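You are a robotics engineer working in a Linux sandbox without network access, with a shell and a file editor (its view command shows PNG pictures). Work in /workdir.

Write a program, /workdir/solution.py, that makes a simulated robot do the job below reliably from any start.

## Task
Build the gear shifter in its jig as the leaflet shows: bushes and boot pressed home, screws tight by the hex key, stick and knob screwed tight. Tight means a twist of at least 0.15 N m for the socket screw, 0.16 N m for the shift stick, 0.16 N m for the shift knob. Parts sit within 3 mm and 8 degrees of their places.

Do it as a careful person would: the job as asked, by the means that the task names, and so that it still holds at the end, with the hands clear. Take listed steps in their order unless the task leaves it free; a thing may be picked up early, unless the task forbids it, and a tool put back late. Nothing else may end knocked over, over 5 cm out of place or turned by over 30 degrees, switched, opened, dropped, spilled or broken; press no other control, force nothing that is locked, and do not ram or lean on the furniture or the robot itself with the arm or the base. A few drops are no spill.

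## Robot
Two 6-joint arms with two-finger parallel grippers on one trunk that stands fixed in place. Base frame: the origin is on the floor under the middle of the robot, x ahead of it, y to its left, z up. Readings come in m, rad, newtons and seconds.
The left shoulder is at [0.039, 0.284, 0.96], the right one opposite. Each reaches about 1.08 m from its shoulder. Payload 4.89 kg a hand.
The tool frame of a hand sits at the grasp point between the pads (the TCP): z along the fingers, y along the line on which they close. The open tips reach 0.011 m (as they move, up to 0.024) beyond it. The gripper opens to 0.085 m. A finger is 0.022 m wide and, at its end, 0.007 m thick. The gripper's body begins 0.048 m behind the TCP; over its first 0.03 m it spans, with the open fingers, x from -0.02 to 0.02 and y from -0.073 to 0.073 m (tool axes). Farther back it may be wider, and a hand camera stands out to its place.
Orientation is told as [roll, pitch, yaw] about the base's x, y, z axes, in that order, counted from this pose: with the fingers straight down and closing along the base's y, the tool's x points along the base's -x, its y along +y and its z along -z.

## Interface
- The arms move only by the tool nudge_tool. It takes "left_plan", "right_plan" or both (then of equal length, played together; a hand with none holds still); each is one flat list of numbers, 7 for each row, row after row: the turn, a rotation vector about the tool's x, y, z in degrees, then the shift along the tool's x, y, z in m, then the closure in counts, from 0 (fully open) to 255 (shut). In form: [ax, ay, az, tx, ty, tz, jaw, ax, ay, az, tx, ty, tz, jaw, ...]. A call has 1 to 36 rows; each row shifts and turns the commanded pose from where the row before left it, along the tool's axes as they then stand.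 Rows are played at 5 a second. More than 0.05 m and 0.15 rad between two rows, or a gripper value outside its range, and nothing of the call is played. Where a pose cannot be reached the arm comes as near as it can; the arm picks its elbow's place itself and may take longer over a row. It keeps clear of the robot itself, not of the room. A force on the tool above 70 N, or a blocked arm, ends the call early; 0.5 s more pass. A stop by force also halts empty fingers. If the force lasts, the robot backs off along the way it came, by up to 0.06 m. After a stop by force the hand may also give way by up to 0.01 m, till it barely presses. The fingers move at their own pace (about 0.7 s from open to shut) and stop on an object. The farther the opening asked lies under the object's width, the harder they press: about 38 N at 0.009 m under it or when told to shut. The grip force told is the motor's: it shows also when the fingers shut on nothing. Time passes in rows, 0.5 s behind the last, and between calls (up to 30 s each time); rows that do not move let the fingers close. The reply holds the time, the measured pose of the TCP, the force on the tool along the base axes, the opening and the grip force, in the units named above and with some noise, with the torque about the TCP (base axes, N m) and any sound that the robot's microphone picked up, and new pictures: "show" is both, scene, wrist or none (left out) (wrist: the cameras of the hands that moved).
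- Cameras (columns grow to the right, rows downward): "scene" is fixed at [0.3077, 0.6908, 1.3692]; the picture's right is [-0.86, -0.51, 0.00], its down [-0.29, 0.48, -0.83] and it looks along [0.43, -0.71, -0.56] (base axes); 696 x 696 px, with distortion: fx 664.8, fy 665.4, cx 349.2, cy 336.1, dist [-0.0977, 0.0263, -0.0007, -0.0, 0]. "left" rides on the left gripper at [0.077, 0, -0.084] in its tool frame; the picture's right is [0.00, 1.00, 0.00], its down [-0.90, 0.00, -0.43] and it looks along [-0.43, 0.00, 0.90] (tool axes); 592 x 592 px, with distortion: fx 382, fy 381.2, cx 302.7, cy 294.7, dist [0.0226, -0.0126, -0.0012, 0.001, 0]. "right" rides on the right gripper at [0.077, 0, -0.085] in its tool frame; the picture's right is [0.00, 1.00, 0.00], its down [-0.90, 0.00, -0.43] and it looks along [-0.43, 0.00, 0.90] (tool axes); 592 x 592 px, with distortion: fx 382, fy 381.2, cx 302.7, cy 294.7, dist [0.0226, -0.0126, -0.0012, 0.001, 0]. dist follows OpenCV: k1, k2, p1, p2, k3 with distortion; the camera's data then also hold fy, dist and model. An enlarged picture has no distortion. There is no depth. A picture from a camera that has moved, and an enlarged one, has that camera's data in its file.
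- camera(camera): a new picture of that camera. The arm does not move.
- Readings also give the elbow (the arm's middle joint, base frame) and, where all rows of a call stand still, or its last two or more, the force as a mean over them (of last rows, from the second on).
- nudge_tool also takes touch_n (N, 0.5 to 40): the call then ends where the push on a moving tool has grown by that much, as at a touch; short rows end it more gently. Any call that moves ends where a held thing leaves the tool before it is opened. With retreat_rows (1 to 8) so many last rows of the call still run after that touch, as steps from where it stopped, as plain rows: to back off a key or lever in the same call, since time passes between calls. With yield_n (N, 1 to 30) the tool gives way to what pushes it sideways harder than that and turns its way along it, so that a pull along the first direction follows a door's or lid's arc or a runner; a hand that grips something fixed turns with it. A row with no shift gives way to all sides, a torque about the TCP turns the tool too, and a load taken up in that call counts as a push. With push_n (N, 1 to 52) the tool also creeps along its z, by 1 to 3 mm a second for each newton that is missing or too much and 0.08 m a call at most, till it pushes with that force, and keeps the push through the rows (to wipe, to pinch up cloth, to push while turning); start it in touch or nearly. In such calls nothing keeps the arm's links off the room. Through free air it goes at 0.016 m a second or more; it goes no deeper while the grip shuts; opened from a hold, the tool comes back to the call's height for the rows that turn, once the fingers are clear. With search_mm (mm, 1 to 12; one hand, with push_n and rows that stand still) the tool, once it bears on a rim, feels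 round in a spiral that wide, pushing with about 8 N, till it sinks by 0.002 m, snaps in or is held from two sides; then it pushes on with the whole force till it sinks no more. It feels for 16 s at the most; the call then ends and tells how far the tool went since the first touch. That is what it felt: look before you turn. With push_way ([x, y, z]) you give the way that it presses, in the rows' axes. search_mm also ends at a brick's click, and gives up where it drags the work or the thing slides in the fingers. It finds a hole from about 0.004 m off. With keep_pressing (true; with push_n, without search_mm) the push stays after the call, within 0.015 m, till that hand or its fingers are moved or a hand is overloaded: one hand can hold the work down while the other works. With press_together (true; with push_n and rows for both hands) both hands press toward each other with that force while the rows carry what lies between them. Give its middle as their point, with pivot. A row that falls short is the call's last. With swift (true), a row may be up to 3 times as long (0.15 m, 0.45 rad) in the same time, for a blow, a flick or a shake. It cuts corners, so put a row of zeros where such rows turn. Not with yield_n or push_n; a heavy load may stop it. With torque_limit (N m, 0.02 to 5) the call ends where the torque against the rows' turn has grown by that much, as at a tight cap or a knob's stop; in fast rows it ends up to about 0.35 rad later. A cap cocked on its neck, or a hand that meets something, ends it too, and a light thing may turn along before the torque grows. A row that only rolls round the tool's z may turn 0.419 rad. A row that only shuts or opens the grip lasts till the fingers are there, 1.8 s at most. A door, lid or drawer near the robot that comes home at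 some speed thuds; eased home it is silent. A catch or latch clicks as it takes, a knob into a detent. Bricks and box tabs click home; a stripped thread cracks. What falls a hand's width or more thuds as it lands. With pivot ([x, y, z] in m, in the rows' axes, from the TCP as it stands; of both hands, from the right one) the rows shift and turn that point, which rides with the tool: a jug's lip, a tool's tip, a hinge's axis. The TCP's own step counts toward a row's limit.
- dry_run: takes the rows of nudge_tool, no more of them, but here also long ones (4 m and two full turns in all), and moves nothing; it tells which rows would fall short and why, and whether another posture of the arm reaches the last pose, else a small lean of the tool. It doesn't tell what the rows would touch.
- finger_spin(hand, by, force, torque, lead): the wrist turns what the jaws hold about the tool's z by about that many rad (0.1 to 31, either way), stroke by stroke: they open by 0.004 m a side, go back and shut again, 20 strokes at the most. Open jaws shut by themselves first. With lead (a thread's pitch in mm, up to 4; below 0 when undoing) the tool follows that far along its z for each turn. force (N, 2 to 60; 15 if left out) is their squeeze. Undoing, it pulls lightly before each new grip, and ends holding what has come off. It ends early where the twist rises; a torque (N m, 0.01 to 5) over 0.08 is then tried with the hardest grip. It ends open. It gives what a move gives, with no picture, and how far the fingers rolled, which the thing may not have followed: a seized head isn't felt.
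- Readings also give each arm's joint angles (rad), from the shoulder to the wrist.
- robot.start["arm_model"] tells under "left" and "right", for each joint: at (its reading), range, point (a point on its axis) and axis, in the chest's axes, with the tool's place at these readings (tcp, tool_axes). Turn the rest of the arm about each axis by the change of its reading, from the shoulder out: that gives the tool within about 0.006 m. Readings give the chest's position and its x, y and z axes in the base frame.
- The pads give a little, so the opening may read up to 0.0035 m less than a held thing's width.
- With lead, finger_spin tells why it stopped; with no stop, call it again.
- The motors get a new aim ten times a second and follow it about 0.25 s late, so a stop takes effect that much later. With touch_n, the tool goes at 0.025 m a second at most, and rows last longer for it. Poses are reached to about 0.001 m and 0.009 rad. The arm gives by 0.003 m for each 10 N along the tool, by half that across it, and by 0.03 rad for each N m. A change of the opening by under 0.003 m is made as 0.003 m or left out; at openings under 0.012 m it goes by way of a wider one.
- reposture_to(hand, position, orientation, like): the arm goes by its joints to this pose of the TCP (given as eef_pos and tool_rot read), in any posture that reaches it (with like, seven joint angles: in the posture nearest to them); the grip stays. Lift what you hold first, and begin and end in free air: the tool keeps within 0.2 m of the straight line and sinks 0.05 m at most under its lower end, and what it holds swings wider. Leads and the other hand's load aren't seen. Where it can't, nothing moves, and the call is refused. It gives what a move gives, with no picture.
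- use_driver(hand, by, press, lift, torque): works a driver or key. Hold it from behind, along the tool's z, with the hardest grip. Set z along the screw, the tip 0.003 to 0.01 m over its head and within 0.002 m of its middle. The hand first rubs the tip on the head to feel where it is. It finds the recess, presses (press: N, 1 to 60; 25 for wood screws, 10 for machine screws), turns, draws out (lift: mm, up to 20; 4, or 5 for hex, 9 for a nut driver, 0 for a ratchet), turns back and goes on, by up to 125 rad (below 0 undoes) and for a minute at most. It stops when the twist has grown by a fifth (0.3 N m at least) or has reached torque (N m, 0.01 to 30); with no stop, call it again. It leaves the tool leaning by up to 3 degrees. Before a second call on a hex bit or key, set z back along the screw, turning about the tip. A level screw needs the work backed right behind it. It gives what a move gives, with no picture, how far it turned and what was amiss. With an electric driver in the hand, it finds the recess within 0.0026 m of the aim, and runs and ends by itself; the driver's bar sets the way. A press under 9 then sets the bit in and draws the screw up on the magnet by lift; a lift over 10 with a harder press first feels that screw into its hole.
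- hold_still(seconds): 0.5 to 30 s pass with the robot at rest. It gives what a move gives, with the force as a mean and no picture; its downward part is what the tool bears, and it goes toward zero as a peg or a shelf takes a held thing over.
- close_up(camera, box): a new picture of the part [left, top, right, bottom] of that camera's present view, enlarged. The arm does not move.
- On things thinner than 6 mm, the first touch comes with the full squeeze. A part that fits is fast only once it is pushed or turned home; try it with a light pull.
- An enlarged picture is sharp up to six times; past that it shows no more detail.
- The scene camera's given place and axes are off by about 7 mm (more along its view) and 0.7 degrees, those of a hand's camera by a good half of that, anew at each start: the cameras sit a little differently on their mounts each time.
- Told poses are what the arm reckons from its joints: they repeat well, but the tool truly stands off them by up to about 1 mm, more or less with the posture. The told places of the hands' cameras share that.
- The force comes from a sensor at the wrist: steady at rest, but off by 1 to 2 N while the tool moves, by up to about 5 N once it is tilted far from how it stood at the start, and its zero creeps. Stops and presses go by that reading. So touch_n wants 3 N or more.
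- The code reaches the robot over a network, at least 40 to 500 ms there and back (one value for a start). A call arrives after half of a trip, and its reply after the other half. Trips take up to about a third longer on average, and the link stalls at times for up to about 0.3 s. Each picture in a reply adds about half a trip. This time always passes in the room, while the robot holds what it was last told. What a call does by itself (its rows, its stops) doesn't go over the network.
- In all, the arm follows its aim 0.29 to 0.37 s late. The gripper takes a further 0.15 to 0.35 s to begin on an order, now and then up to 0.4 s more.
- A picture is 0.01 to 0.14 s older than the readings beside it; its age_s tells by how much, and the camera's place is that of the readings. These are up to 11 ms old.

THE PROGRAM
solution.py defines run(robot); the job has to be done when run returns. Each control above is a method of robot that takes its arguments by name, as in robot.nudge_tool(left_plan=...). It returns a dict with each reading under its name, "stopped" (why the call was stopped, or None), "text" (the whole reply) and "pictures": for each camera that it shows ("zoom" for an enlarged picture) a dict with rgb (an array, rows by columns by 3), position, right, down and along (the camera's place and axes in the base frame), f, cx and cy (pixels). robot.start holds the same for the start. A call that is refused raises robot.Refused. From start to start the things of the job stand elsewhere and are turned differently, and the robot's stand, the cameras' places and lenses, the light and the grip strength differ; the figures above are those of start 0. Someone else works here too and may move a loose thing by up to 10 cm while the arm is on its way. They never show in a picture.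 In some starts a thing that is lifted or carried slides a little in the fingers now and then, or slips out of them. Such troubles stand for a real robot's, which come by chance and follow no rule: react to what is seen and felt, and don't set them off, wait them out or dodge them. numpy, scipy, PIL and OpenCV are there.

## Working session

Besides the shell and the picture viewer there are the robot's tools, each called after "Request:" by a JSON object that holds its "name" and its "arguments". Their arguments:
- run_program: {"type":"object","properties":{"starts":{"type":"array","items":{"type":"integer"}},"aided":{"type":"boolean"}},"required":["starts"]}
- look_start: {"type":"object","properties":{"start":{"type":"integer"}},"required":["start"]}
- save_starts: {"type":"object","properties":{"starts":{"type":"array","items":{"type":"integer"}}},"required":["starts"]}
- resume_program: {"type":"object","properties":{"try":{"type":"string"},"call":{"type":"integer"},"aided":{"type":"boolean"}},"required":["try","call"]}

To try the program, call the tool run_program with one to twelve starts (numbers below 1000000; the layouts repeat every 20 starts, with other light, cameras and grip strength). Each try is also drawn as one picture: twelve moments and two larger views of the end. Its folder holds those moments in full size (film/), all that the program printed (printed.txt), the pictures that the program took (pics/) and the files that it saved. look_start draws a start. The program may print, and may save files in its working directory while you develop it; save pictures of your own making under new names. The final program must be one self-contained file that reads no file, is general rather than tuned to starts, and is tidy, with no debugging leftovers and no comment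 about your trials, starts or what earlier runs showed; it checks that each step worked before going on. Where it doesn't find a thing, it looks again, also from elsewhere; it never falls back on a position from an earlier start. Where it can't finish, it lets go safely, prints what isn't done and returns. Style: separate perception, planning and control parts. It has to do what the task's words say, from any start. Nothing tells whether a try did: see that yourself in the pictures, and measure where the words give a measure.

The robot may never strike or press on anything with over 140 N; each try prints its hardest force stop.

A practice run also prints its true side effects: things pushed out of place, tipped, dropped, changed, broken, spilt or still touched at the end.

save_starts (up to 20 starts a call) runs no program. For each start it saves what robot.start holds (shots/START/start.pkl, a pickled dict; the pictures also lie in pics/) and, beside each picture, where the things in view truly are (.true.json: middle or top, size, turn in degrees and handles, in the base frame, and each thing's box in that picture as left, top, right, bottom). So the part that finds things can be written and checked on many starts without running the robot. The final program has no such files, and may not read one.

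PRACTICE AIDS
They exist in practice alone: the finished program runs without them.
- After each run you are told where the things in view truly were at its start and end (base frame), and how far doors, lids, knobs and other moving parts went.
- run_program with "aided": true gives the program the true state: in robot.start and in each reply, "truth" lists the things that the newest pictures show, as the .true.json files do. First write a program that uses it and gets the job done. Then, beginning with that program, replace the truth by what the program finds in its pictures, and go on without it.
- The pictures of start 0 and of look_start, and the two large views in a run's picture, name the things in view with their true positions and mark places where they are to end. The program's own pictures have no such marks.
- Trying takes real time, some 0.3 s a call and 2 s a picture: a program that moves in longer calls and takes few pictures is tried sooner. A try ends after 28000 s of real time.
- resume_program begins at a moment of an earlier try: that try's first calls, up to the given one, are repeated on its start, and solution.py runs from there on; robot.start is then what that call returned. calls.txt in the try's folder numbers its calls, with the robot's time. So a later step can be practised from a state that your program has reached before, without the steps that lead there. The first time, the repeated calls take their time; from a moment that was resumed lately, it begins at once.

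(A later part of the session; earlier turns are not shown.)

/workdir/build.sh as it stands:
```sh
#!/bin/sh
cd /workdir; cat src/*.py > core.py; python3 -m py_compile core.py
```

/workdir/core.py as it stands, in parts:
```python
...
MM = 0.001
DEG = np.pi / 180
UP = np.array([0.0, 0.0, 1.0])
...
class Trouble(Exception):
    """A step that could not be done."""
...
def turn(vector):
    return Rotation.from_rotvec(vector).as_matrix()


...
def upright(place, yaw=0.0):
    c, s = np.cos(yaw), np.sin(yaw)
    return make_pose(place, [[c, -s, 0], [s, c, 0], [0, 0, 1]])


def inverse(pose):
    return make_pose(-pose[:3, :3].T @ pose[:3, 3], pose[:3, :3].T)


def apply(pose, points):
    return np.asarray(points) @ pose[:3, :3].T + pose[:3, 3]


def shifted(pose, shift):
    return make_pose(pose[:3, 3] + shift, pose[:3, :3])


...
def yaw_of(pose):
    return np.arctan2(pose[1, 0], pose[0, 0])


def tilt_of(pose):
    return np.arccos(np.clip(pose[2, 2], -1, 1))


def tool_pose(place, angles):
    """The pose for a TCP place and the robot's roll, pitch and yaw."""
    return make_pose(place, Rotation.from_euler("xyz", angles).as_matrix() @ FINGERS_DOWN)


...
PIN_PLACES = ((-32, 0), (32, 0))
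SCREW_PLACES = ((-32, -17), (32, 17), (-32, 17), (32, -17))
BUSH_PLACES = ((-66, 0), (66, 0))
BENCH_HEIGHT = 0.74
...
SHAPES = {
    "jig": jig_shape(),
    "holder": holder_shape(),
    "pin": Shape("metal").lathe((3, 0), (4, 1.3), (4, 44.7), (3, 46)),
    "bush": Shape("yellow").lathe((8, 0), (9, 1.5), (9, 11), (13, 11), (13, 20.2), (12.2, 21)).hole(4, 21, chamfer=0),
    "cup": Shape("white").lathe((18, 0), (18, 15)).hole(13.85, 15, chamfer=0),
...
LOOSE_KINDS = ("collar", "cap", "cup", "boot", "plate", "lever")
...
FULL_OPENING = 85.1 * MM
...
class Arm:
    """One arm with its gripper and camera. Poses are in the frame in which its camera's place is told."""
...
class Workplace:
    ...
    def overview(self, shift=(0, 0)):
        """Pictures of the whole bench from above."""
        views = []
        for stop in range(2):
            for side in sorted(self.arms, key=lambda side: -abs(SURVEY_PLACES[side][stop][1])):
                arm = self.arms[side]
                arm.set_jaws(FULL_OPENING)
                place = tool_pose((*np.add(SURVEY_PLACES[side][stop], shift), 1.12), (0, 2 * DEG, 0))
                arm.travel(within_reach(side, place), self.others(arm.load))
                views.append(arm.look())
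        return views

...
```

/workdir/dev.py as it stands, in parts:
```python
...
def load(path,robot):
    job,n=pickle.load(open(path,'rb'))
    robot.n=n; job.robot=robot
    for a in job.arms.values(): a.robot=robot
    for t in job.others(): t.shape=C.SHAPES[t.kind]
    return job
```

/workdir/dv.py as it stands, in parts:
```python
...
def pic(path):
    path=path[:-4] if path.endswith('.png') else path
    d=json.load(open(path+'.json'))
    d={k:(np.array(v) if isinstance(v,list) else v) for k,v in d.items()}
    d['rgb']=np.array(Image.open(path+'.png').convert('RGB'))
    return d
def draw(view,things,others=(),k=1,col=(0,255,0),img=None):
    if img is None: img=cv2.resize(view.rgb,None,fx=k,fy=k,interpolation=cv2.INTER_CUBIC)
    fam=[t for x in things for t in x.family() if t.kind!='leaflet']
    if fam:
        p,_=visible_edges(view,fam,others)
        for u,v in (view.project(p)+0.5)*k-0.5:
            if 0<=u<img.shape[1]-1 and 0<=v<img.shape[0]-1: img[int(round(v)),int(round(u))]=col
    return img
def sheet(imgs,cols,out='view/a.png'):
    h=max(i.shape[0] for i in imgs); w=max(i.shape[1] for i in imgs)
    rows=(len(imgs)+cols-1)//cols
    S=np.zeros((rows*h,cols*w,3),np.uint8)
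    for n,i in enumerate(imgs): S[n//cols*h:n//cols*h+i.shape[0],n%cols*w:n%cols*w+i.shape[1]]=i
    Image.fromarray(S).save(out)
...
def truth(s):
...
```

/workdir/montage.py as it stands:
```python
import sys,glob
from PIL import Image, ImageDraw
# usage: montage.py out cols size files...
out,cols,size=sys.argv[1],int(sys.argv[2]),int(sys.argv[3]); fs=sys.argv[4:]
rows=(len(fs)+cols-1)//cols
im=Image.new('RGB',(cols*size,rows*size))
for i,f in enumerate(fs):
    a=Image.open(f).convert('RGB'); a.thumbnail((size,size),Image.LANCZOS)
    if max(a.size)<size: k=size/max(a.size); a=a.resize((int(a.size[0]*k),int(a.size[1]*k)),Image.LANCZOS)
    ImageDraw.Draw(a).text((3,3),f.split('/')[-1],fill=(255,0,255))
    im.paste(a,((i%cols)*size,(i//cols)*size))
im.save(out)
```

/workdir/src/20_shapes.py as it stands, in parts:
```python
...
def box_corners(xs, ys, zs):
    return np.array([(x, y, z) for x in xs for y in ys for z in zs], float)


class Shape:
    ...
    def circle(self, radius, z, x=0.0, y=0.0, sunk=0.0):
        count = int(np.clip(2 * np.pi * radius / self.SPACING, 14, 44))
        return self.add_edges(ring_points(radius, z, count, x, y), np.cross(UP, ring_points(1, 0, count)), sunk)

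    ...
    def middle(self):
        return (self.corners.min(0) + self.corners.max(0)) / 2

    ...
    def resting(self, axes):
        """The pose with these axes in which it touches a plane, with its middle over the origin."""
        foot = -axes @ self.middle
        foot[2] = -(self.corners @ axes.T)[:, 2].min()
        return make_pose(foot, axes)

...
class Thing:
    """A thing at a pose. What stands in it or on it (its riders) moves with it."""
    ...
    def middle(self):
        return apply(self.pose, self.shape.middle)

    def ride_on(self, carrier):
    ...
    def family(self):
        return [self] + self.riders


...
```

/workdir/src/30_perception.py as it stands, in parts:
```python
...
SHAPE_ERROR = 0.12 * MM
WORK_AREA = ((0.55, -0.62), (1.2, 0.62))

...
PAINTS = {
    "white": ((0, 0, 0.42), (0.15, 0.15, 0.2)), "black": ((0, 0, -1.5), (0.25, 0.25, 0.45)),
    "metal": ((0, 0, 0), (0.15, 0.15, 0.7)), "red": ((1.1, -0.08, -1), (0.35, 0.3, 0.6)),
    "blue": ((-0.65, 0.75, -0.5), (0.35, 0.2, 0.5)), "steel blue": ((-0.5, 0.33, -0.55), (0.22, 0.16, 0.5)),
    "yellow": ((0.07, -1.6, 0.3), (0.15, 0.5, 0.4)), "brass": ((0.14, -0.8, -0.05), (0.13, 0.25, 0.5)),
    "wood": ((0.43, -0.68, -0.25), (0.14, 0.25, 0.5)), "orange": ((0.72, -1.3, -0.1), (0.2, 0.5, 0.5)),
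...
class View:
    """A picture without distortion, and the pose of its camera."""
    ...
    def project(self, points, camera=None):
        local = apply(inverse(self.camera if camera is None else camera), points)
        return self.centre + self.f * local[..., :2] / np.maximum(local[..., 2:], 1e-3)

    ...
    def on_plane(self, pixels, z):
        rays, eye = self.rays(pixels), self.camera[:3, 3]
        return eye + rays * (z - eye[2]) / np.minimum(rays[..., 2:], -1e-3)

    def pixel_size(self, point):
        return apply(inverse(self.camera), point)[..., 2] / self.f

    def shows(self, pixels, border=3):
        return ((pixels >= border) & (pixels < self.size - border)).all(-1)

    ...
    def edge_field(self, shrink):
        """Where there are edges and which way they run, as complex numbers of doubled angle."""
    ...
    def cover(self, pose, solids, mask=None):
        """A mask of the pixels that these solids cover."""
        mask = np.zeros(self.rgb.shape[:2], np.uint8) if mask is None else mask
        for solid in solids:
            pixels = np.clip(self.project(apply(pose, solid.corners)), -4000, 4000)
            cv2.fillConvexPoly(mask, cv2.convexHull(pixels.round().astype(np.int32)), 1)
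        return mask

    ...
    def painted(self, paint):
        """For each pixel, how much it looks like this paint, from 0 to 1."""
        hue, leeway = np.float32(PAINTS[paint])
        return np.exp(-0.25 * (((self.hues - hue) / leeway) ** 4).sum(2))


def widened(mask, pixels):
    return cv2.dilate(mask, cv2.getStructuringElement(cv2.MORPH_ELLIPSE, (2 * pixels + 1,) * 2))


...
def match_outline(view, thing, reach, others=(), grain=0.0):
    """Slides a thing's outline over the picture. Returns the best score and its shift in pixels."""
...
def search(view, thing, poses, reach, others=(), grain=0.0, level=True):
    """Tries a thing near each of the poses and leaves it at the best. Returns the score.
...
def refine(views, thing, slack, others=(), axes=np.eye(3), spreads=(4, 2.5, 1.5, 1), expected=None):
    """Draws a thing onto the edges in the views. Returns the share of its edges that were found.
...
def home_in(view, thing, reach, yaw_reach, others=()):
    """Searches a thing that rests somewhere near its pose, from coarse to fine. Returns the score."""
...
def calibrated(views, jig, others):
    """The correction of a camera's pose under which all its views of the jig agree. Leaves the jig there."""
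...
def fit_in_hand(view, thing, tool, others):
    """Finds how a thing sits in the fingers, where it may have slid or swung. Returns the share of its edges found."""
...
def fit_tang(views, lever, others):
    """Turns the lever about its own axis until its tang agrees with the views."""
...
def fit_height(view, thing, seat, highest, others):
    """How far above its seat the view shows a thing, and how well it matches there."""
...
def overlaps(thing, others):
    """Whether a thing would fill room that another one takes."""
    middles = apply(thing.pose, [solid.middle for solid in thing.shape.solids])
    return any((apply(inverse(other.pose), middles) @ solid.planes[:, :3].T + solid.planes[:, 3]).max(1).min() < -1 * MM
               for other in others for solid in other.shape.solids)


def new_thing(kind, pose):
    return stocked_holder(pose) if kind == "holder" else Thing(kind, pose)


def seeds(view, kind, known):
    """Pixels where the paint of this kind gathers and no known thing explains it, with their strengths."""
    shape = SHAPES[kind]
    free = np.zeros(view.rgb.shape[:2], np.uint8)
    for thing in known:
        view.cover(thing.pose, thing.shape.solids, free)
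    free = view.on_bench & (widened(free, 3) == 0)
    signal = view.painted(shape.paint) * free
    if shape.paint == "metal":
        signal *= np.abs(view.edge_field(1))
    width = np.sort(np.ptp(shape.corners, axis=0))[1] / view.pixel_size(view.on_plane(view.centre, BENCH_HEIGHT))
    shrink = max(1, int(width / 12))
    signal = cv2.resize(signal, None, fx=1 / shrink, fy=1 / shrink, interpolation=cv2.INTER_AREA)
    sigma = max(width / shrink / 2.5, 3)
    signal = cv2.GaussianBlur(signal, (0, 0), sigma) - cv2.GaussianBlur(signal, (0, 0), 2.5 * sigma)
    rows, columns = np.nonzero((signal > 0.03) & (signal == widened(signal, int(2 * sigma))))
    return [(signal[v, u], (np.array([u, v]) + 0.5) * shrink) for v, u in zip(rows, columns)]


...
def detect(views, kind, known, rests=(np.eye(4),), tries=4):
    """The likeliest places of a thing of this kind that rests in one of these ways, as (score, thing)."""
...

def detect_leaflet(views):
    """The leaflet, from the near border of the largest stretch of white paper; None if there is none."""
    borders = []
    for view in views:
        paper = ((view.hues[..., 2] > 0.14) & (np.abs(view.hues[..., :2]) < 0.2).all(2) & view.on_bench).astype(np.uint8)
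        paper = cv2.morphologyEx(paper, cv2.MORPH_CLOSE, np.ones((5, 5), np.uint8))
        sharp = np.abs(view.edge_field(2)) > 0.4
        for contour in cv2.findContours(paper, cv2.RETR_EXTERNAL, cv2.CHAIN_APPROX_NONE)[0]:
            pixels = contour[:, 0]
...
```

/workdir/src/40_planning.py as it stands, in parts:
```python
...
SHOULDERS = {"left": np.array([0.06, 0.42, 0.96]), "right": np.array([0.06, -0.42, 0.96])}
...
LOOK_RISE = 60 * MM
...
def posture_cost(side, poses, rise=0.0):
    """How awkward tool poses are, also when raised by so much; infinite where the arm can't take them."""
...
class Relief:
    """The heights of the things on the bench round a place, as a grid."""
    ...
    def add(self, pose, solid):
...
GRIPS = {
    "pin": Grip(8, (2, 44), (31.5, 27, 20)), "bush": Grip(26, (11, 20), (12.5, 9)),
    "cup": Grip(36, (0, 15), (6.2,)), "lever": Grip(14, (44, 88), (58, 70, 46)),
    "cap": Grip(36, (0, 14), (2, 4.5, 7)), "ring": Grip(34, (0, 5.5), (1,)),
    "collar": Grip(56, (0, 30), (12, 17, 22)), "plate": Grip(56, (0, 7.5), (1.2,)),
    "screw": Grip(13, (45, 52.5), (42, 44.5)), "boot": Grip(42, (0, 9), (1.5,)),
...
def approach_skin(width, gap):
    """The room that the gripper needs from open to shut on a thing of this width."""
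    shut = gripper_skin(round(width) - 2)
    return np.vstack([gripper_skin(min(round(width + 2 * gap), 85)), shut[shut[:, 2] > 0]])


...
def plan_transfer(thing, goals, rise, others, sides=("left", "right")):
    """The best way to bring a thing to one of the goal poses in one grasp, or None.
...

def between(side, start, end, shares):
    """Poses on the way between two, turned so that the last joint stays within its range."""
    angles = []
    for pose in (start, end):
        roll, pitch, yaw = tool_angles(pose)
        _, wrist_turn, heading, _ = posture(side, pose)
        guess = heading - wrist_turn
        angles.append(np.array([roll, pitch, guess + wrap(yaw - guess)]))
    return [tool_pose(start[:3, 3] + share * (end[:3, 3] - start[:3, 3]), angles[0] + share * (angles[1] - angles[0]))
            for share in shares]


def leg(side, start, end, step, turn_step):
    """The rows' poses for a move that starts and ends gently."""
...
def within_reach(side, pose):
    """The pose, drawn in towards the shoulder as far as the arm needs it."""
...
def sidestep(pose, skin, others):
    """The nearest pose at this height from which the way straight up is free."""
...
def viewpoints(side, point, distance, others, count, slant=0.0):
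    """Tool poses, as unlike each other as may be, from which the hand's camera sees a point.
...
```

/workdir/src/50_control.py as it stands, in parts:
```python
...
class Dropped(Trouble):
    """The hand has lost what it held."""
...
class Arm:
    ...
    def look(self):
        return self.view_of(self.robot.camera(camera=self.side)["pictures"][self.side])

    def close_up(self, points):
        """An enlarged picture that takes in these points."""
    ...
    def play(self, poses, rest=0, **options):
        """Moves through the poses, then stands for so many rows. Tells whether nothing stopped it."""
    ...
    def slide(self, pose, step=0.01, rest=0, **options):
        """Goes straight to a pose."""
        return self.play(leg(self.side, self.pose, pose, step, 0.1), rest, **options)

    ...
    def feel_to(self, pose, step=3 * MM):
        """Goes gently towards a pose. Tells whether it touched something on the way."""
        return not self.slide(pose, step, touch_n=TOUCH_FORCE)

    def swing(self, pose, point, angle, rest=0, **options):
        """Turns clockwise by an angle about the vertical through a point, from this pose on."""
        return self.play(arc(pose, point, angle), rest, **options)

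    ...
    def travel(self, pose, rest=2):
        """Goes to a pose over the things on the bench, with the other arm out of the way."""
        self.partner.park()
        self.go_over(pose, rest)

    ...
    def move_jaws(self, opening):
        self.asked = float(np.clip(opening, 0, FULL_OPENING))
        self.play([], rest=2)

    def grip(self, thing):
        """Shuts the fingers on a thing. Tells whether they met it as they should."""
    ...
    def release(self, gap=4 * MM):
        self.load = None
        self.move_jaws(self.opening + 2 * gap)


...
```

```bash
cd /workdir && python3 - <<'EOF'
p='/workdir/src/40_planning.py'
s=open(p).read()
a=s.index('def between(')
s=s[:a]+'''def turned_goals(kind, goal):
    """The poses that are as good as this goal for a thing of this kind."""
    angles = (0, np.pi) if SHAPES[kind].period else np.arange(0, 360, 10) * DEG
    return np.array([goal @ upright((0, 0, 0), angle) for angle in angles])


def free_spots(others):
    """The roomiest place on the bench before each arm."""
    relief = Relief(others, (0.8, 0), 0.6, 5 * MM)
    room = cv2.distanceTransform((relief.heights <= BENCH_HEIGHT + MM).astype(np.uint8), cv2.DIST_L2, 3) * relief.cell
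    x, y = (relief.corner[:, None, None] + relief.cell * np.indices(room.shape))
    worth = np.minimum(room, 0.12) - 0.15 * np.hypot(x - 0.72, np.abs(y) - 0.25) - ((x < 0.68) | (np.abs(y) > 0.5))
    cells = [np.where(y * side > 0, worth, -np.inf).argmax() for side in (-1, 1)]
    return [np.array([x.flat[cell], y.flat[cell], BENCH_HEIGHT]) for cell in cells]


def plan_relay(thing, others):
    """A way to set a thing down on a free spot, upright or nearer to it, as (transfer, goals); or None."""
    rests = [np.eye(4)]
    if tilt_of(thing.pose) > 120 * DEG:
        rests.append(thing.shape.resting(turn([0, 90 * DEG, 0])))
    for rest in rests:
        choices = [np.array([upright(spot, yaw) @ rest for yaw in np.arange(0, 360, 10) * DEG]) for spot in free_spots(others)]
        plans = [(plan_transfer(thing, goals, 15 * MM, others), goals) for goals in choices]
        if any(plan for plan, _ in plans):
            return min(plans, key=lambda entry: entry[0].cost if entry[0] else np.inf)
    return None


'''+s[a:]
open(p,'w').write(s)
EOF
cat > src/60_job.py <<'EOF'
# ======================================================================================
# The job
# ======================================================================================


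class Step(NamedTuple):
    """A part of the leaflet: where its foot comes to rest in the jig's axes, and how far above that it enters, in mm."""
    kind: str
    seat: tuple
    entry: float


STEPS = (
    *(Step("pin", (x, y, -10), 10) for x, y in PIN_PLACES),
    *(Step("bush", (x, y, -32.5), 11) for x, y in BUSH_PLACES),
    Step("cup", (0, 0, -5), 5), Step("lever", (0, 0, -21.4), 31), Step("cap", (0, 0, 10), 70),
    Step("ring", (0, 0, 24.5), 55), Step("collar", (0, 0, 0), 80), Step("plate", (0, 0, 31), 49),
    *(Step("screw", (x, y, 0), 39) for x, y in SCREW_PLACES),
    Step("boot", (0, 0, 39), 41), Step("stick", (0, 0, 78), 3), Step("knob", (0, 0, 150), 3),
)

WALL_X = 1.08
SURVEY_PLACES = (("left", 0.76, 0.10), ("left", 0.76, 0.36), ("right", 0.76, -0.38), ("right", 0.76, -0.12))
RESTING_SLACK = (3, 3, 0.3, 0.05, 0.05, 4)
STOCK_SLACK = (1, 1, 0.3, 0.5, 0.5, 3)
LOOSE_SLACK = (6, 6, 6, 6, 6, 6)
SURE_SCORE = 0.55
SEEN_SUPPORT = 0.35
HOVER = 7 * MM
SEAT_TOLERANCE = 1.5 * MM
ATTEMPTS = 5


def box_round(thing, margin):
    corners = apply(thing.pose, thing.shape.corners)
    return box_corners(*zip(corners.min(0) - (margin, margin, 0), corners.max(0) + (margin, margin, 0)))


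class Bench:
    """What is known of the things on the bench."""

    def __init__(self):
        self.things, self.jig, self.holder = [], None, None
        self.keep_outs = [Thing("wall", upright((WALL_X, 0, BENCH_HEIGHT)))]

    def others(self, *without):
        return [thing for top in self.things for thing in top.family() if thing not in without]

    def obstacles(self, *without):
        return self.others(*without) + self.keep_outs

    def spare(self, kind):
        """A thing of this kind that is not built in yet; one that lies about comes first."""
        things = [thing for thing in self.others() if thing.kind == kind and thing.carrier is not self.jig]
        return min(things, key=lambda thing: thing.carrier is not None, default=None)

    def forget(self, thing):
        thing.ride_on(None)
        if thing in self.things:
            self.things.remove(thing)

    def enter(self, thing, carrier=None):
        """Notes that a thing is on this carrier, or by itself."""
        self.forget(thing)
        thing.ride_on(carrier)
        if carrier is None:
            self.things.append(thing)


class Eyes:
    """Moves the hands' cameras to where they see what is asked for."""

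    def __init__(self, arms, bench):
        self.arms, self.bench = arms, bench

    def overview(self, shift=(0, 0)):
        """Pictures of the whole bench from above."""
        views = []
        for side, *place in SURVEY_PLACES:
            arm = self.arms[side]
            arm.asked = FULL_OPENING
            arm.travel(within_reach(side, tool_pose((*np.add(place, shift), 1.12), (0, 2 * DEG, 0))), rest=1)
            views.append(arm.look())
        return views

    def survey(self):
        """Finds everything on the bench, and how the cameras sit on their mounts."""
        bench = self.bench
        bench.keep_outs.append(Thing("clutter", upright((0.9, 0, BENCH_HEIGHT))))
        views = self.overview()
        bench.things += filter(None, [detect_leaflet(views)])
        bench.jig = self.pick_out("jig", views)
        bench.holder = self.pick_out("holder", views)
        for side in ("right", "left"):
            self.calibrate(self.arms[side])
        for view in views:
            view.correction = self.arms[view.hand].correction
        bench.forget(bench.holder)
        bench.holder = self.pick_out("holder", views)
        doubtful = []
        for kind in LOOSE_KINDS:
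            finds = detect(views, kind, bench.others())
            if finds and finds[0][0] > SURE_SCORE and kind != "lever":
                bench.enter(finds[0][1])
            else:
                doubtful.append(kind)
        for kind in doubtful:
            self.find(kind, views)
        bench.keep_outs.pop()

    def pick_out(self, kind, views):
        """Finds one of the big things in the overview, or else in a new one from elsewhere."""
        for shift in (None, (-0.05, 0.06), (0.04, -0.06)):
            finds = detect(views if shift is None else self.overview(shift), kind, self.bench.others())
            if finds and finds[0][0] > SEEN_SUPPORT:
                self.bench.enter(finds[0][1])
                return finds[0][1]
        raise Trouble(f"the {kind} can't be found")

    def calibrate(self, arm):
        """Finds how a hand's camera sits on its mount, from pictures of the jig from several sides."""
        jig, views = self.bench.jig, []
        for pose in viewpoints(arm.side, jig.pose[:3, 3], 0.22, self.bench.obstacles(), 5):
            arm.travel(pose)
            views.append(arm.close_up(apply(jig.pose, box_corners((-85, 85), (-45, 45), (-22, 0)) * MM)))
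        arm.correction = calibrated(views, jig, self.bench.others())

    def arm_for(self, point):
        """The arm that has a point nearer, or the one that is out anyway if it makes little difference."""
        def effort(arm):
            return np.linalg.norm(point - SHOULDERS[arm.side]) + 0.15 * np.linalg.norm(point - arm.pose[:3, 3])

        return min(self.arms.values(), key=effort)

    def views_round(self, point, distance, count, box=None, slant=0.0):
        """Pictures of a place from several sides, one after the other; enlarged to a box if one is given."""
        arm = self.arm_for(point)
        arm.asked = FULL_OPENING
        for pose in viewpoints(arm.side, point, distance, self.bench.obstacles(), count, slant):
            arm.travel(pose)
            yield arm.look() if box is None else arm.close_up(box)

    def find(self, kind, views=None, near=None):
        """Searches a thing that may rest in any way: in these views or near a place, then all over the bench."""
        def pictures():
            yield views or list(self.views_round(near, 0.32, 2))
            for shift in ((0, 0), (-0.06, 0.07), (0.05, -0.07)):
                yield self.overview(shift)

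        for views in pictures():
            known = self.bench.others()
            finds = detect(views, kind, known) + detect(views, kind, known, SHAPES[kind].toppled_poses)
            for score, thing in sorted(finds, key=lambda find: -find[0])[:3]:
                if score > 0.2 and self.inspect(thing):
                    return thing
        raise Trouble(f"the {kind} can't be found")

    def inspect(self, thing):
        """Looks at what seems to be a thing from several sides. Notes it and returns True if it is one."""
        bench, views = self.bench, []
        bench.enter(thing)
        standing = tilt_of(thing.pose) < 20 * DEG
        slant = 45 * DEG if standing and thing.kind == "lever" else 0.0
        for view in self.views_round(thing.middle, 0.22, 3, box_round(thing, 25 * MM), slant):
            views.append(view)
            if len(views) == 1 and home_in(view, thing, 15 * MM, 12 * DEG, bench.others()) < 0.25:
                bench.forget(thing)
                return False
        refine(views, thing, RESTING_SLACK if standing else LOOSE_SLACK, bench.others(), spreads=(24, 16, 10, 6, 4, 2.5, 1.5))
        if thing.kind == "lever":
            fit_tang(views, thing, bench.others())
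        if refine(views, thing, (0.3,) * 6, bench.others(), spreads=(1.5, 1)) < SEEN_SUPPORT:
            bench.forget(thing)
        return thing in bench.things

    def sight(self, arm, thing):
        """Takes a close look at a thing from where the hand is. Tells whether it is there."""
        others, known = self.bench.others(), thing.pose
        view = arm.close_up(box_round(thing, 30 * MM if thing.carrier else 15 * MM))
        if thing.carrier:
            home_in(view, thing.carrier, 8 * MM, 1.5 * DEG, others)
            refine([view], thing.carrier, (3, 3, 0.3, 0.05, 0.05, 1), others)
            home_in(view, thing, 2 * MM, 5 * DEG, others)
            return refine([view], thing, STOCK_SLACK, others) > SEEN_SUPPORT
        if thing.kind == "lever":
            search(view, thing, [known], 3 * MM, others)
            support = refine([view], thing, (2, 2, 0.3, 0.05, 0.05, 0.5), others)
        else:
            home_in(view, thing, 12 * MM, 6 * DEG, others)
            support = refine([view], thing, RESTING_SLACK, others)
        if support < SEEN_SUPPORT:
            thing.pose = known
        return support >= SEEN_SUPPORT

    def sight_load(self, arm, carrier, points):
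        """Looks how the held thing sits in the fingers, and where the carrier is that it is to go into."""
        thing, others = arm.load, self.bench.others()
        view = arm.close_up(np.vstack([box_round(thing, 5 * MM), points]))
        fit_in_hand(view, thing, arm.pose, others)
        arm.hold = inverse(arm.pose) @ thing.pose
        if carrier:
            level = upright((*carrier.pose[:2, 3], BENCH_HEIGHT - carrier.shape.corners[:, 2].min()), yaw_of(carrier.pose))
            refine([view], carrier, (1, 1, 0.4, 0.1, 0.1, 0.3), others, expected=level)

    def height_over(self, arm, thing, seat, highest):
        """How far above its seat in the jig a thing is seen; None if it isn't seen there at all."""
        jig, pose, others = self.bench.jig, thing.pose, self.bench.others()
        view = arm.close_up(box_round(thing, 20 * MM))
        height, score = fit_height(view, thing, jig.pose @ seat, highest, others)
        thing.pose = pose
        return height if score > 0.2 else None


class Builder:
    """Does the steps of the leaflet, checks each, and does over what went wrong."""

    def __init__(self, robot):
        self.bench = Bench()
        self.arms = {side: Arm(robot, side, self.bench) for side in SHOULDERS}
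        self.arms["left"].partner, self.arms["right"].partner = self.arms["right"], self.arms["left"]
        self.eyes = Eyes(self.arms, self.bench)

    def fetch(self, thing, planner):
        """Picks a thing up as the planner says. Returns the arm, or None if the thing wasn't there."""
        plan = planner(tuple(SHOULDERS))
        arm = self.arms[plan.side]
        arm.asked = FULL_OPENING
        arm.travel(shifted(plan.pick, LOOK_RISE * UP))
        if not self.eyes.sight(arm, thing):
            return None
        plan = planner((plan.side,)) or plan
        arm.asked = (GRIPS[thing.kind].width + 2 * plan.gap) * MM
        above = apply(thing.pose, thing.shape.corners)[:, 2].max() - plan.pick[2, 3] + 30 * MM
        arm.travel(shifted(plan.pick, above * UP), rest=0)
        arm.feel_to(plan.pick, 5 * MM)
        if np.linalg.norm(arm.pose[:3, 3] - plan.pick[:3, 3]) > 2.5 * MM or not arm.grip(thing):
            arm.move_jaws((GRIPS[thing.kind].width + 2 * plan.gap) * MM)
            arm.rise(above)
            return None
        self.bench.enter(thing)
        return arm

    def lift(self, arm):
        """Draws the held thing out of its place, and out from under what overhangs it."""
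        obstacles = self.bench.obstacles(arm.load)
        if arm.load.kind == "key":
            arm.rise(33 * MM)
        else:
            arm.rise(20 * MM)
            aside = sidestep(arm.pose, arm.skin(), obstacles) if arm.load.kind == "knob" else arm.pose
            arm.play(leg(arm.side, arm.pose, aside, 8 * MM, 0.1) + leg(arm.side, aside, shifted(aside, 18 * MM * UP), 8 * MM, 0.1))

    def hover(self, arm, goals, rise, carrier):
        """Brings the held thing over the best of the goals and looks. Returns that goal as it then is."""
        thing, base = arm.load, np.eye(4) if carrier is None else carrier.pose
        skin = approach_skin(GRIPS[thing.kind].width, 3.5)
        relief = Relief(self.bench.obstacles(thing), goals[0][:3, 3])
        costs = relief.costs(arm.side, goals @ inverse(arm.hold), skin, rise)
        if not np.isfinite(costs.min()):
            costs = posture_cost(arm.side, goals @ inverse(arm.hold))
        goal = goals[costs.argmin()]
        arm.travel(shifted(goal @ inverse(arm.hold), rise * UP))
        self.eyes.sight_load(arm, carrier, apply(goal, box_corners((-30, 30), (-30, 30), (0,)) * MM))
        return goal if carrier is None else carrier.pose @ inverse(base) @ goal

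    def lower(self, arm, goal):
        """Lets the held thing down onto a goal until it bears. Returns how far above the goal it is."""
        tool = goal @ inverse(arm.hold)
        arm.slide(shifted(tool, (arm.pose[2, 3] - tool[2, 3] - 2 * MM) * UP))
        arm.feel_to(shifted(tool, -3 * MM * UP))
        return arm.load.pose[2, 3] - goal[2, 3]

    def work_in(self, arm, goal):
        """Feels for the way in with a thing that bears on a rim. Returns how far above the goal it ends."""
        thing, before = arm.load, arm.load.pose[2, 3]
        if thing.kind == "lever":
            for angle in np.array([-12, 24, -42, 60, -30]) * DEG:
                arm.swing(arm.pose, thing.pose[:3, 3], angle, push_n=5, torque_limit=0.15)
                if thing.pose[2, 3] < before - 2 * MM:
                    break
        if thing.pose[2, 3] > before - 2 * MM:
            arm.play([], rest=5, push_n=10, search_mm=3)
        arm.feel_to(shifted(arm.pose, (goal[2, 3] - thing.pose[2, 3] - 3 * MM) * UP))
        return thing.pose[2, 3] - goal[2, 3]

    def insert(self, arm, step):
        """Brings the held thing into its seat and lets go of it there."""
        thing, jig = arm.load, self.bench.jig
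        seat = upright(np.array(step.seat) * MM)
        for _ in range(3):
            goal = self.hover(arm, turned_goals(step.kind, jig.pose @ seat), step.entry * MM + HOVER, jig)
            height = self.lower(arm, goal)
            for _ in range(2):
                if height > SEAT_TOLERANCE:
                    height = self.work_in(arm, goal)
            if height <= SEAT_TOLERANCE:
                arm.release()
                thing.pose = upright(goal[:3, 3], yaw_of(goal if thing.shape.period else thing.pose))
                self.bench.enter(thing, jig)
                arm.rise(30 * MM)
                return
            arm.rise(step.entry * MM + HOVER - height)
        raise Trouble(f"the {step.kind} doesn't go in")

    def mount(self, step):
        """Fetches a part and seats it. Returns it."""
        bench, rise = self.bench, step.entry * MM + HOVER
        seat = upright(np.array(step.seat) * MM)
        for _ in range(ATTEMPTS):
            thing = bench.spare(step.kind)
            goals = turned_goals(step.kind, bench.jig.pose @ seat)

            def planner(sides):
                return plan_transfer(thing, goals, rise, bench.obstacles(thing), sides)

            try:
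                if planner(tuple(SHOULDERS)) is None:
                    self.relay(thing)
                    continue
                arm = self.fetch(thing, planner)
                if arm:
                    self.lift(arm)
                    self.insert(arm, step)
                    height = self.eyes.height_over(arm, thing, thing.local, rise)
                    print("seen height", step.kind, height)
                    return thing
            except Dropped as mishap:
                print(mishap)
            bench.forget(thing)
            self.eyes.find(step.kind, near=thing.middle * (1, 1, 0) + BENCH_HEIGHT * UP)
        raise Trouble(f"the {step.kind} could not be put in")

    def relay(self, thing):
        """Sets a thing down where, and so that, it can be taken up in a better way."""
        relay = plan_relay(thing, self.bench.obstacles(thing))
        if relay is None:
            raise Trouble(f"the {thing.kind} lies out of the fingers' reach")
        goals = relay[1]
        arm = self.fetch(thing, lambda sides: plan_transfer(thing, goals, 15 * MM, self.bench.obstacles(thing), sides))
        if arm is None:
            raise Dropped(f"the {thing.kind} is not where it was")
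        self.lift(arm)
        goal = self.hover(arm, goals, 15 * MM, None)
        self.lower(arm, goal)
        arm.release()
        thing.pose = shifted(goal, (thing.pose[:3, 3] - goal[:3, 3]) * (1, 1, 0))
        arm.rise(30 * MM)
        if not self.eyes.inspect(thing):
            raise Dropped(f"the {thing.kind} did not stay where it was put")


EOF
./build.sh && cat > t10.py <<'EOF'
# offline: detection on saved overview pictures + planner check
from dv import *
import sys
def overview(run):
    fs=sorted(f for f in glob.glob(f'runs/{run}/pics/*.png') if not f.split('/')[-1].startswith('000') and ('left' in f or 'right' in f))[:4]
    return [View(pic(f),hand='left' if 'left' in f else 'right') for f in fs]
for run in sys.argv[1:]:
    s=int(run.split('start')[1]); T=truth(s%20); views=overview(run); t0=time.time()
    known=[]; L=detect_leaflet(views); known+=[L] if L else []; out=[]
    for k in ('jig','holder')+LOOSE_KINDS:
        kn=[t for x in known for t in x.family()]
        f=detect(views,k,kn)
        if k=='lever': f=sorted(f+detect(views,k,kn,SHAPES[k].toppled_poses),key=lambda x:-x[0])
        def err(th):
            if k=='holder': return '%.0f'%(np.linalg.norm(th.riders[8].middle[:2]-T['ring'][0]['centre'][:2])*1000)
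            return '' if k not in T else '%.0f'%(np.linalg.norm(th.middle[:2]-T[k][0]['centre'][:2])*1000)
        out.append(k+' '+','.join('%.2f/%s%s'%(sc,err(th),'L' if tilt_of(th.pose)>0.3 else '') for sc,th in f[:3 if k=='lever' or f[0][0]<0.55 else 1]))
        if f: known.append(f[0][1])
    print(run,'%.0fs'%(time.time()-t0),' '.join(out))
EOF
python3 t10.py 006_start{0,1,2,3,4,5,6,7,8,9} 010_start{0,2,8}
```

```text
006_start0 7s jig 0.74/ holder 0.72/2 collar 0.81/6 cap 0.86/10 cup 0.52/159,0.42/155,0.36/164 boot 0.67/6 plate 0.33/170,0.31/169,0.22/376 lever 0.26/404L,0.22/410L,0.14/337
006_start1 7s jig 0.74/ holder 0.78/5 collar 0.81/5 cap 0.84/5 cup 0.80/3 boot 0.60/7 plate 0.74/7 lever 0.46/4,0.38/9,0.36/196L
006_start2 7s jig 0.77/ holder 0.76/4 collar 0.82/4 cap 0.84/5 cup 0.82/4 boot 0.62/3 plate 0.17/170 lever 0.42/359L,0.41/361L,0.33/253L
006_start3 7s jig 0.77/ holder 0.75/7 collar 0.85/8 cap 0.87/6 cup 0.84/5 boot 0.63/8 plate 0.72/9 lever 0.38/7,0.35/212L,0.31/364
006_start4 8s jig 0.77/ holder 0.23/135,0.22/134,0.15/97 collar 0.83/2 cap 0.83/1 cup 0.78/1 boot 0.62/9 plate 0.26/523,0.24/505,0.22/501 lever 0.37/162L,0.37/198L,0.37/168L
006_start5 7s jig 0.73/ holder 0.75/3 collar 0.86/3 cap 0.86/9 cup 0.80/4 boot 0.67/3 plate 0.75/6 lever 0.47/6,0.37/345L,0.34/344L
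006_start6 6s jig 0.75/ holder 0.70/8 collar 0.80/4 cap 0.73/6 cup 0.73/5 boot 0.69/5 plate 0.81/5 lever 0.32/299L,0.29/437,0.23/352
006_start7 7s jig 0.74/ holder 0.68/8 collar 0.87/2 cap 0.84/1 cup 0.74/1 boot 0.61/2 plate 0.74/2 lever 0.32/638L,0.31/643L,0.26/680
006_start8 7s jig 0.74/ holder 0.72/2 collar 0.85/5 cap 0.83/5 cup 0.77/7 boot 0.64/7 plate 0.79/8 lever 0.40/2,0.25/36L,0.22/524L
006_start9 7s jig 0.71/ holder 0.73/3 collar 0.88/7 cap 0.87/4 cup 0.80/2 boot 0.69/6 plate 0.87/5 lever 0.30/399L,0.29/251L,0.26/213
010_start0 7s jig 0.69/ holder 0.72/2 collar 0.81/8 cap 0.86/9 cup 0.53/149,0.49/148,0.47/153 boot 0.68/7 plate 0.27/169,0.23/169,0.21/376 lever 0.47/428,0.30/311L,0.27/443L
010_start2 7s jig 0.76/ holder 0.74/2 collar 0.82/4 cap 0.84/3 cup 0.81/4 boot 0.64/3 plate 0.86/3 lever 0.37/4,0.36/4,0.27/232L
010_start8 7s jig 0.73/ holder 0.75/1 collar 0.84/6 cap 0.84/6 cup 0.75/9 boot 0.63/8 plate 0.79/9 lever 0.54/1,0.36/2,0.22/14L
```

```bash
cd /workdir && ls runs/010_start0/pics/*.png | head -9; ls runs/006_start4/pics/*.png | head -8;  python3 montage.py view/a.png 4 400 $(for r in 010_start0 006_start4 006_start7; do ls runs/$r/pics/*.png | grep -v 000_ | head -4; done)
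```

```text
runs/010_start0/pics/000_left.png
runs/010_start0/pics/000_right.png
runs/010_start0/pics/000_scene.png
runs/010_start0/pics/002_right.png
runs/010_start0/pics/005_left.png
runs/010_start0/pics/007_left.png
runs/010_start0/pics/010_right.png
runs/010_start0/pics/015_zoom.png
runs/010_start0/pics/017_zoom.png
runs/006_start4/pics/000_left.png
runs/006_start4/pics/000_right.png
runs/006_start4/pics/000_scene.png
runs/006_start4/pics/002_right.png
runs/006_start4/pics/005_left.png
runs/006_start4/pics/007_left.png
runs/006_start4/pics/010_right.png
runs/006_start4/pics/015_zoom.png
```

View /workdir/view/a.png

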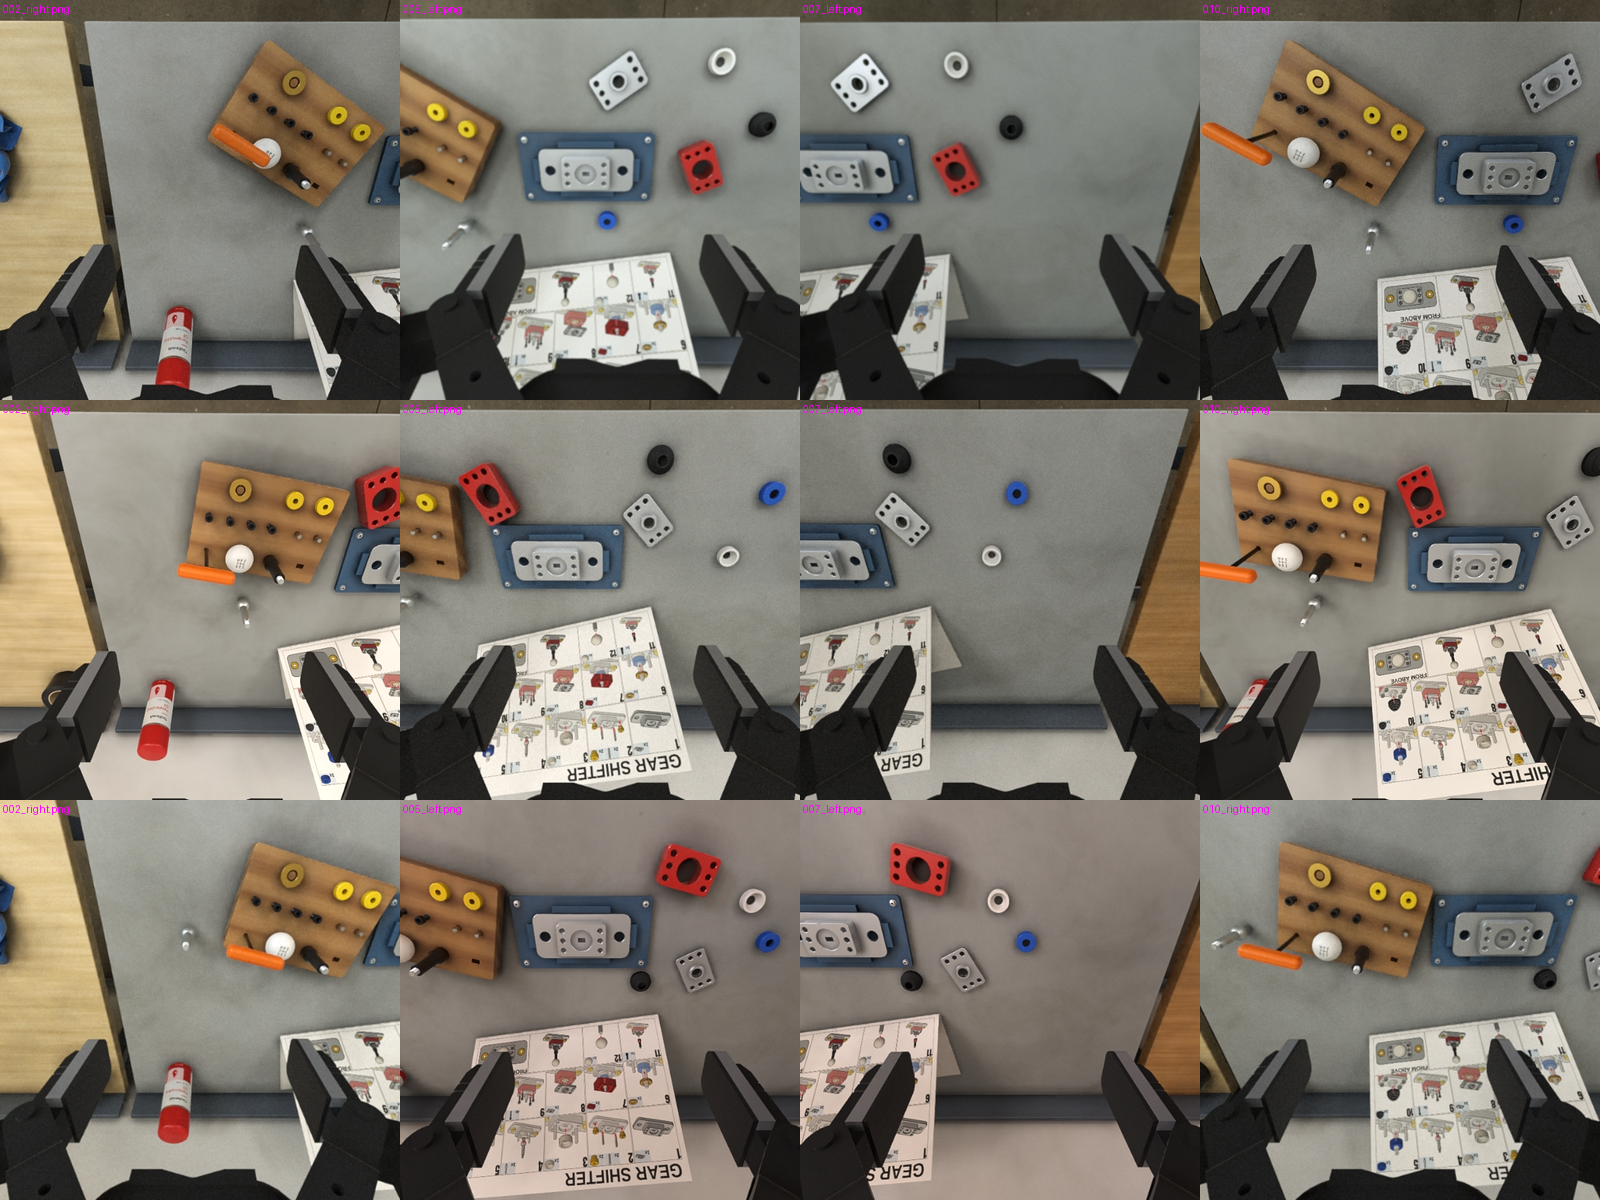

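```bash
cd /workdir && python3 - <<'EOF'
p='/workdir/src/30_perception.py'
s=open(p).read()
a=s.index('def seeds('); b=s.index('def detect_leaflet')
s=s[:a]+'''def unexplained(view, known):
    """A mask of the pixels of the work area that show none of the known things."""
    covered = np.zeros(view.rgb.shape[:2], np.uint8)
    for thing in known:
        view.cover(thing.pose, thing.shape.solids, covered)
    return view.on_bench & (widened(covered, 5) == 0)


def seeds(view, shape, free):
    """Free pixels where the shape's paint gathers in a blob of about its size, with their strengths."""
    signal = view.painted(shape.paint) * free
    if shape.paint == "metal":
        signal *= np.abs(view.edge_field(1))
    width = np.sort(np.ptp(shape.corners, axis=0))[1:].prod() ** 0.5 / view.pixel_size(view.on_plane(view.centre, BENCH_HEIGHT))
    shrink = max(1, int(width / 12))
    sigma = max(width / shrink / 3, 3)
    signal = cv2.resize(signal, None, fx=1 / shrink, fy=1 / shrink, interpolation=cv2.INTER_AREA)
    signal = cv2.GaussianBlur(signal, (0, 0), sigma, borderType=cv2.BORDER_CONSTANT)
    uu, uv, vv = (cv2.Sobel(signal, -1, *order) / 4 for order in ((2, 0), (1, 1), (0, 2)))
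    bulge = sigma ** 2 * (-(uu + vv) / 2 - np.hypot((uu - vv) / 2, uv))
    rows, columns = np.nonzero((bulge > 0.01) & (bulge == widened(bulge, int(2 * sigma))))
    return [(bulge[v, u], (np.array([u, v]) + 0.5) * shrink) for v, u in zip(rows, columns)]


def likeness(views, masks, thing, known):
    """How well the views that have a thing in a free place agree with it, in outline and in paint."""
    scores, weights = [0.0], [0.25]
    for view, free in zip(views, masks):
        covered = view.cover(thing.pose, thing.shape.solids) > 0
        shown = covered & free
        if shown.any() and view.shows(view.project(thing.middle), 10):
            paint = min(1.0, view.painted(thing.shape.paint)[shown].mean() / 0.3)
            scores.append(paint * match_outline(view, thing, 12 * MM, known)[0])
            weights.append((shown.sum() / covered.sum()) ** 2)
    return np.average(scores, weights=weights)


def detect(views, kind, known, rests=(np.eye(4),), tries=5):
    """The likeliest places of a thing of this kind that rests in one of these ways, as (score, thing)."""
    shape, found, tried = SHAPES[kind], [], np.zeros((0, 3))
    floor, size = BENCH_HEIGHT - shape.corners[:, 2].min(), np.ptp(shape.corners, axis=0).max()
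    masks = [unexplained(view, known) for view in views]
    spots = [(strength, view, pixel) for view, free in zip(views, masks) for strength, pixel in seeds(view, shape, free)]
    for _, view, pixel in sorted(spots, key=lambda spot: -spot[0]):
        place = view.on_plane(pixel, floor + shape.middle[2])
        if np.count_nonzero(np.linalg.norm(tried - place, axis=1) < 0.4 * size + 10 * MM) > 1:
            continue
        tried = np.vstack([tried, place])
        for rest in rests:
            lying = 20 * DEG < tilt_of(rest) < 160 * DEG
            rest = shifted(rest, floor * UP)
            middle = apply(rest, shape.middle)
            thing = new_thing(kind, shifted(rest, view.on_plane(pixel, middle[2]) - middle))
            home_in(view, thing, 0.35 * size + 5 * MM, np.pi if lying else shape.period / 2, known)
            if not overlaps(thing, known):
                found.append((likeness(views, masks, thing, known), thing))
        if len(tried) >= 2 * tries or any(score > 0.62 for score, _ in found):
            break
    return sorted(found, key=lambda find: -find[0])


'''+s[b:]
s=s.replace("WORK_AREA = ((0.55, -0.62), (1.2, 0.62))","WORK_AREA = ((0.55, -0.62), (1.2, 0.62))")
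s=s.replace('''        hue, leeway = np.float32(PAINTS[paint])
        return np.exp(-0.25 * (((self.hues - hue) / leeway) ** 4).sum(2))''','''        if paint not in self.fields:
            hue, leeway = np.float32(PAINTS[paint])
            self.fields[paint] = np.exp(-0.25 * (np.square(np.square((self.hues - hue) / leeway))).sum(2))
        return self.fields[paint]''')
open(p,'w').write(s)
EOF
./build.sh; python3 t10.py 006_start{0,1,2,3,4,5,6,7,8,9} 010_start{0,2,8}
```

```text
006_start0 13s jig 0.64/ holder 0.62/11 collar 0.73/9 cap 0.77/10 cup 0.63/8 boot 0.56/6 plate 0.68/10 lever 0.31/485L,0.31/2,0.31/12
006_start1 11s jig 0.65/ holder 0.63/4 collar 0.73/8 cap 0.78/5 cup 0.73/7 boot 0.51/7,0.51/6,0.14/104 plate 0.64/7 lever 0.35/8,0.28/133L,0.23/198L
006_start2 11s jig 0.70/ holder 0.68/4 collar 0.75/4 cap 0.75/4 cup 0.72/4 boot 0.55/4 plate 0.28/66,0.25/34,0.24/36 lever 0.34/5,0.33/4,0.20/218
006_start3 11s jig 0.62/ holder 0.67/7 collar 0.77/8 cap 0.81/6 cup 0.75/5 boot 0.54/9,0.53/6,0.08/202 plate 0.67/5 lever 0.27/8,0.27/8,0.27/8
006_start4 10s jig 0.67/ holder 0.15/138,0.14/148,0.07/200 collar 0.78/2 cap 0.75/1 cup 0.68/1 boot 0.52/9,0.52/1,0.16/95 plate 0.71/2 lever 0.36/4,0.33/7,0.24/34L
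006_start5 10s jig 0.64/ holder 0.58/3 collar 0.77/3 cap 0.77/6 cup 0.76/1 boot 0.60/6 plate 0.68/6 lever 0.35/507L,0.35/507L,0.34/3
006_start6 10s jig 0.68/ holder 0.68/6 collar 0.72/4 cap 0.78/4 cup 0.70/7 boot 0.60/4 plate 0.70/4 lever 0.46/6,0.23/595L,0.19/361L
006_start7 11s jig 0.63/ holder 0.63/5 collar 0.77/1 cap 0.75/1 cup 0.69/1 boot 0.52/4,0.52/2,0.18/108 plate 0.65/2 lever 0.30/3,0.29/2,0.29/6
006_start8 11s jig 0.67/ holder 0.63/3 collar 0.70/5 cap 0.75/8 cup 0.71/7 boot 0.55/5,0.54/7,0.22/95 plate 0.70/8 lever 0.39/1,0.37/9,0.17/291
006_start9 11s jig 0.62/ holder 0.61/3 collar 0.78/1 cap 0.79/3 cup 0.73/6 boot 0.58/6 plate 0.75/6 lever 0.35/3,0.32/1,0.25/337L
010_start0 10s jig 0.62/ holder 0.64/2 collar 0.75/7 cap 0.77/9 cup 0.74/8 boot 0.58/7 plate 0.71/6 lever 0.30/12,0.16/191L,0.16/190L
010_start2 9s jig 0.68/ holder 0.67/2 collar 0.75/3 cap 0.75/3 cup 0.73/4 boot 0.57/3 plate 0.74/3 lever 0.37/4,0.35/4,0.16/160L
010_start8 10s jig 0.65/ holder 0.64/3 collar 0.70/6 cap 0.75/8 cup 0.70/8 boot 0.55/6 plate 0.70/7 lever 0.38/2,0.36/1,0.18/443L
```

```bash
cd /workdir && cat > t11.py <<'EOF'
from dv import *
import sys
def overview(run):
    fs=sorted(f for f in glob.glob(f'runs/{run}/pics/*.png') if not f.split('/')[-1].startswith('000') and ('left' in f or 'right' in f))[:4]
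    return [View(pic(f),hand='left' if 'left' in f else 'right') for f in fs]
imgs=[]
for run,kind in (('006_start4','holder'),('006_start2','plate'),('006_start5','lever')):
    views=overview(run); known=[]; L=detect_leaflet(views); known+=[L] if L else []
    for k in ('jig','holder')+LOOSE_KINDS:
        kn=[t for x in known for t in x.family()]
        f=detect(views,k,kn)
        if k=='lever': f=sorted(f+detect(views,k,kn,SHAPES[k].toppled_poses),key=lambda x:-x[0])
        if k==kind: break
        known.append(f[0][1])
    for v in views:
        m=unexplained(v,kn); im=v.rgb.copy(); im[~m]//=2
        draw(v,[t for _,t in f[:2]],img=im)
        for st,p in seeds(v,SHAPES[kind],m): cv2.circle(im,tuple(p.astype(int)),int(3+st*150),(255,0,255),1)
        imgs.append(cv2.resize(im,(400,400),interpolation=cv2.INTER_AREA))
sheet(imgs,4)
EOF
python3 t11.py
```

```text
(no output)
```

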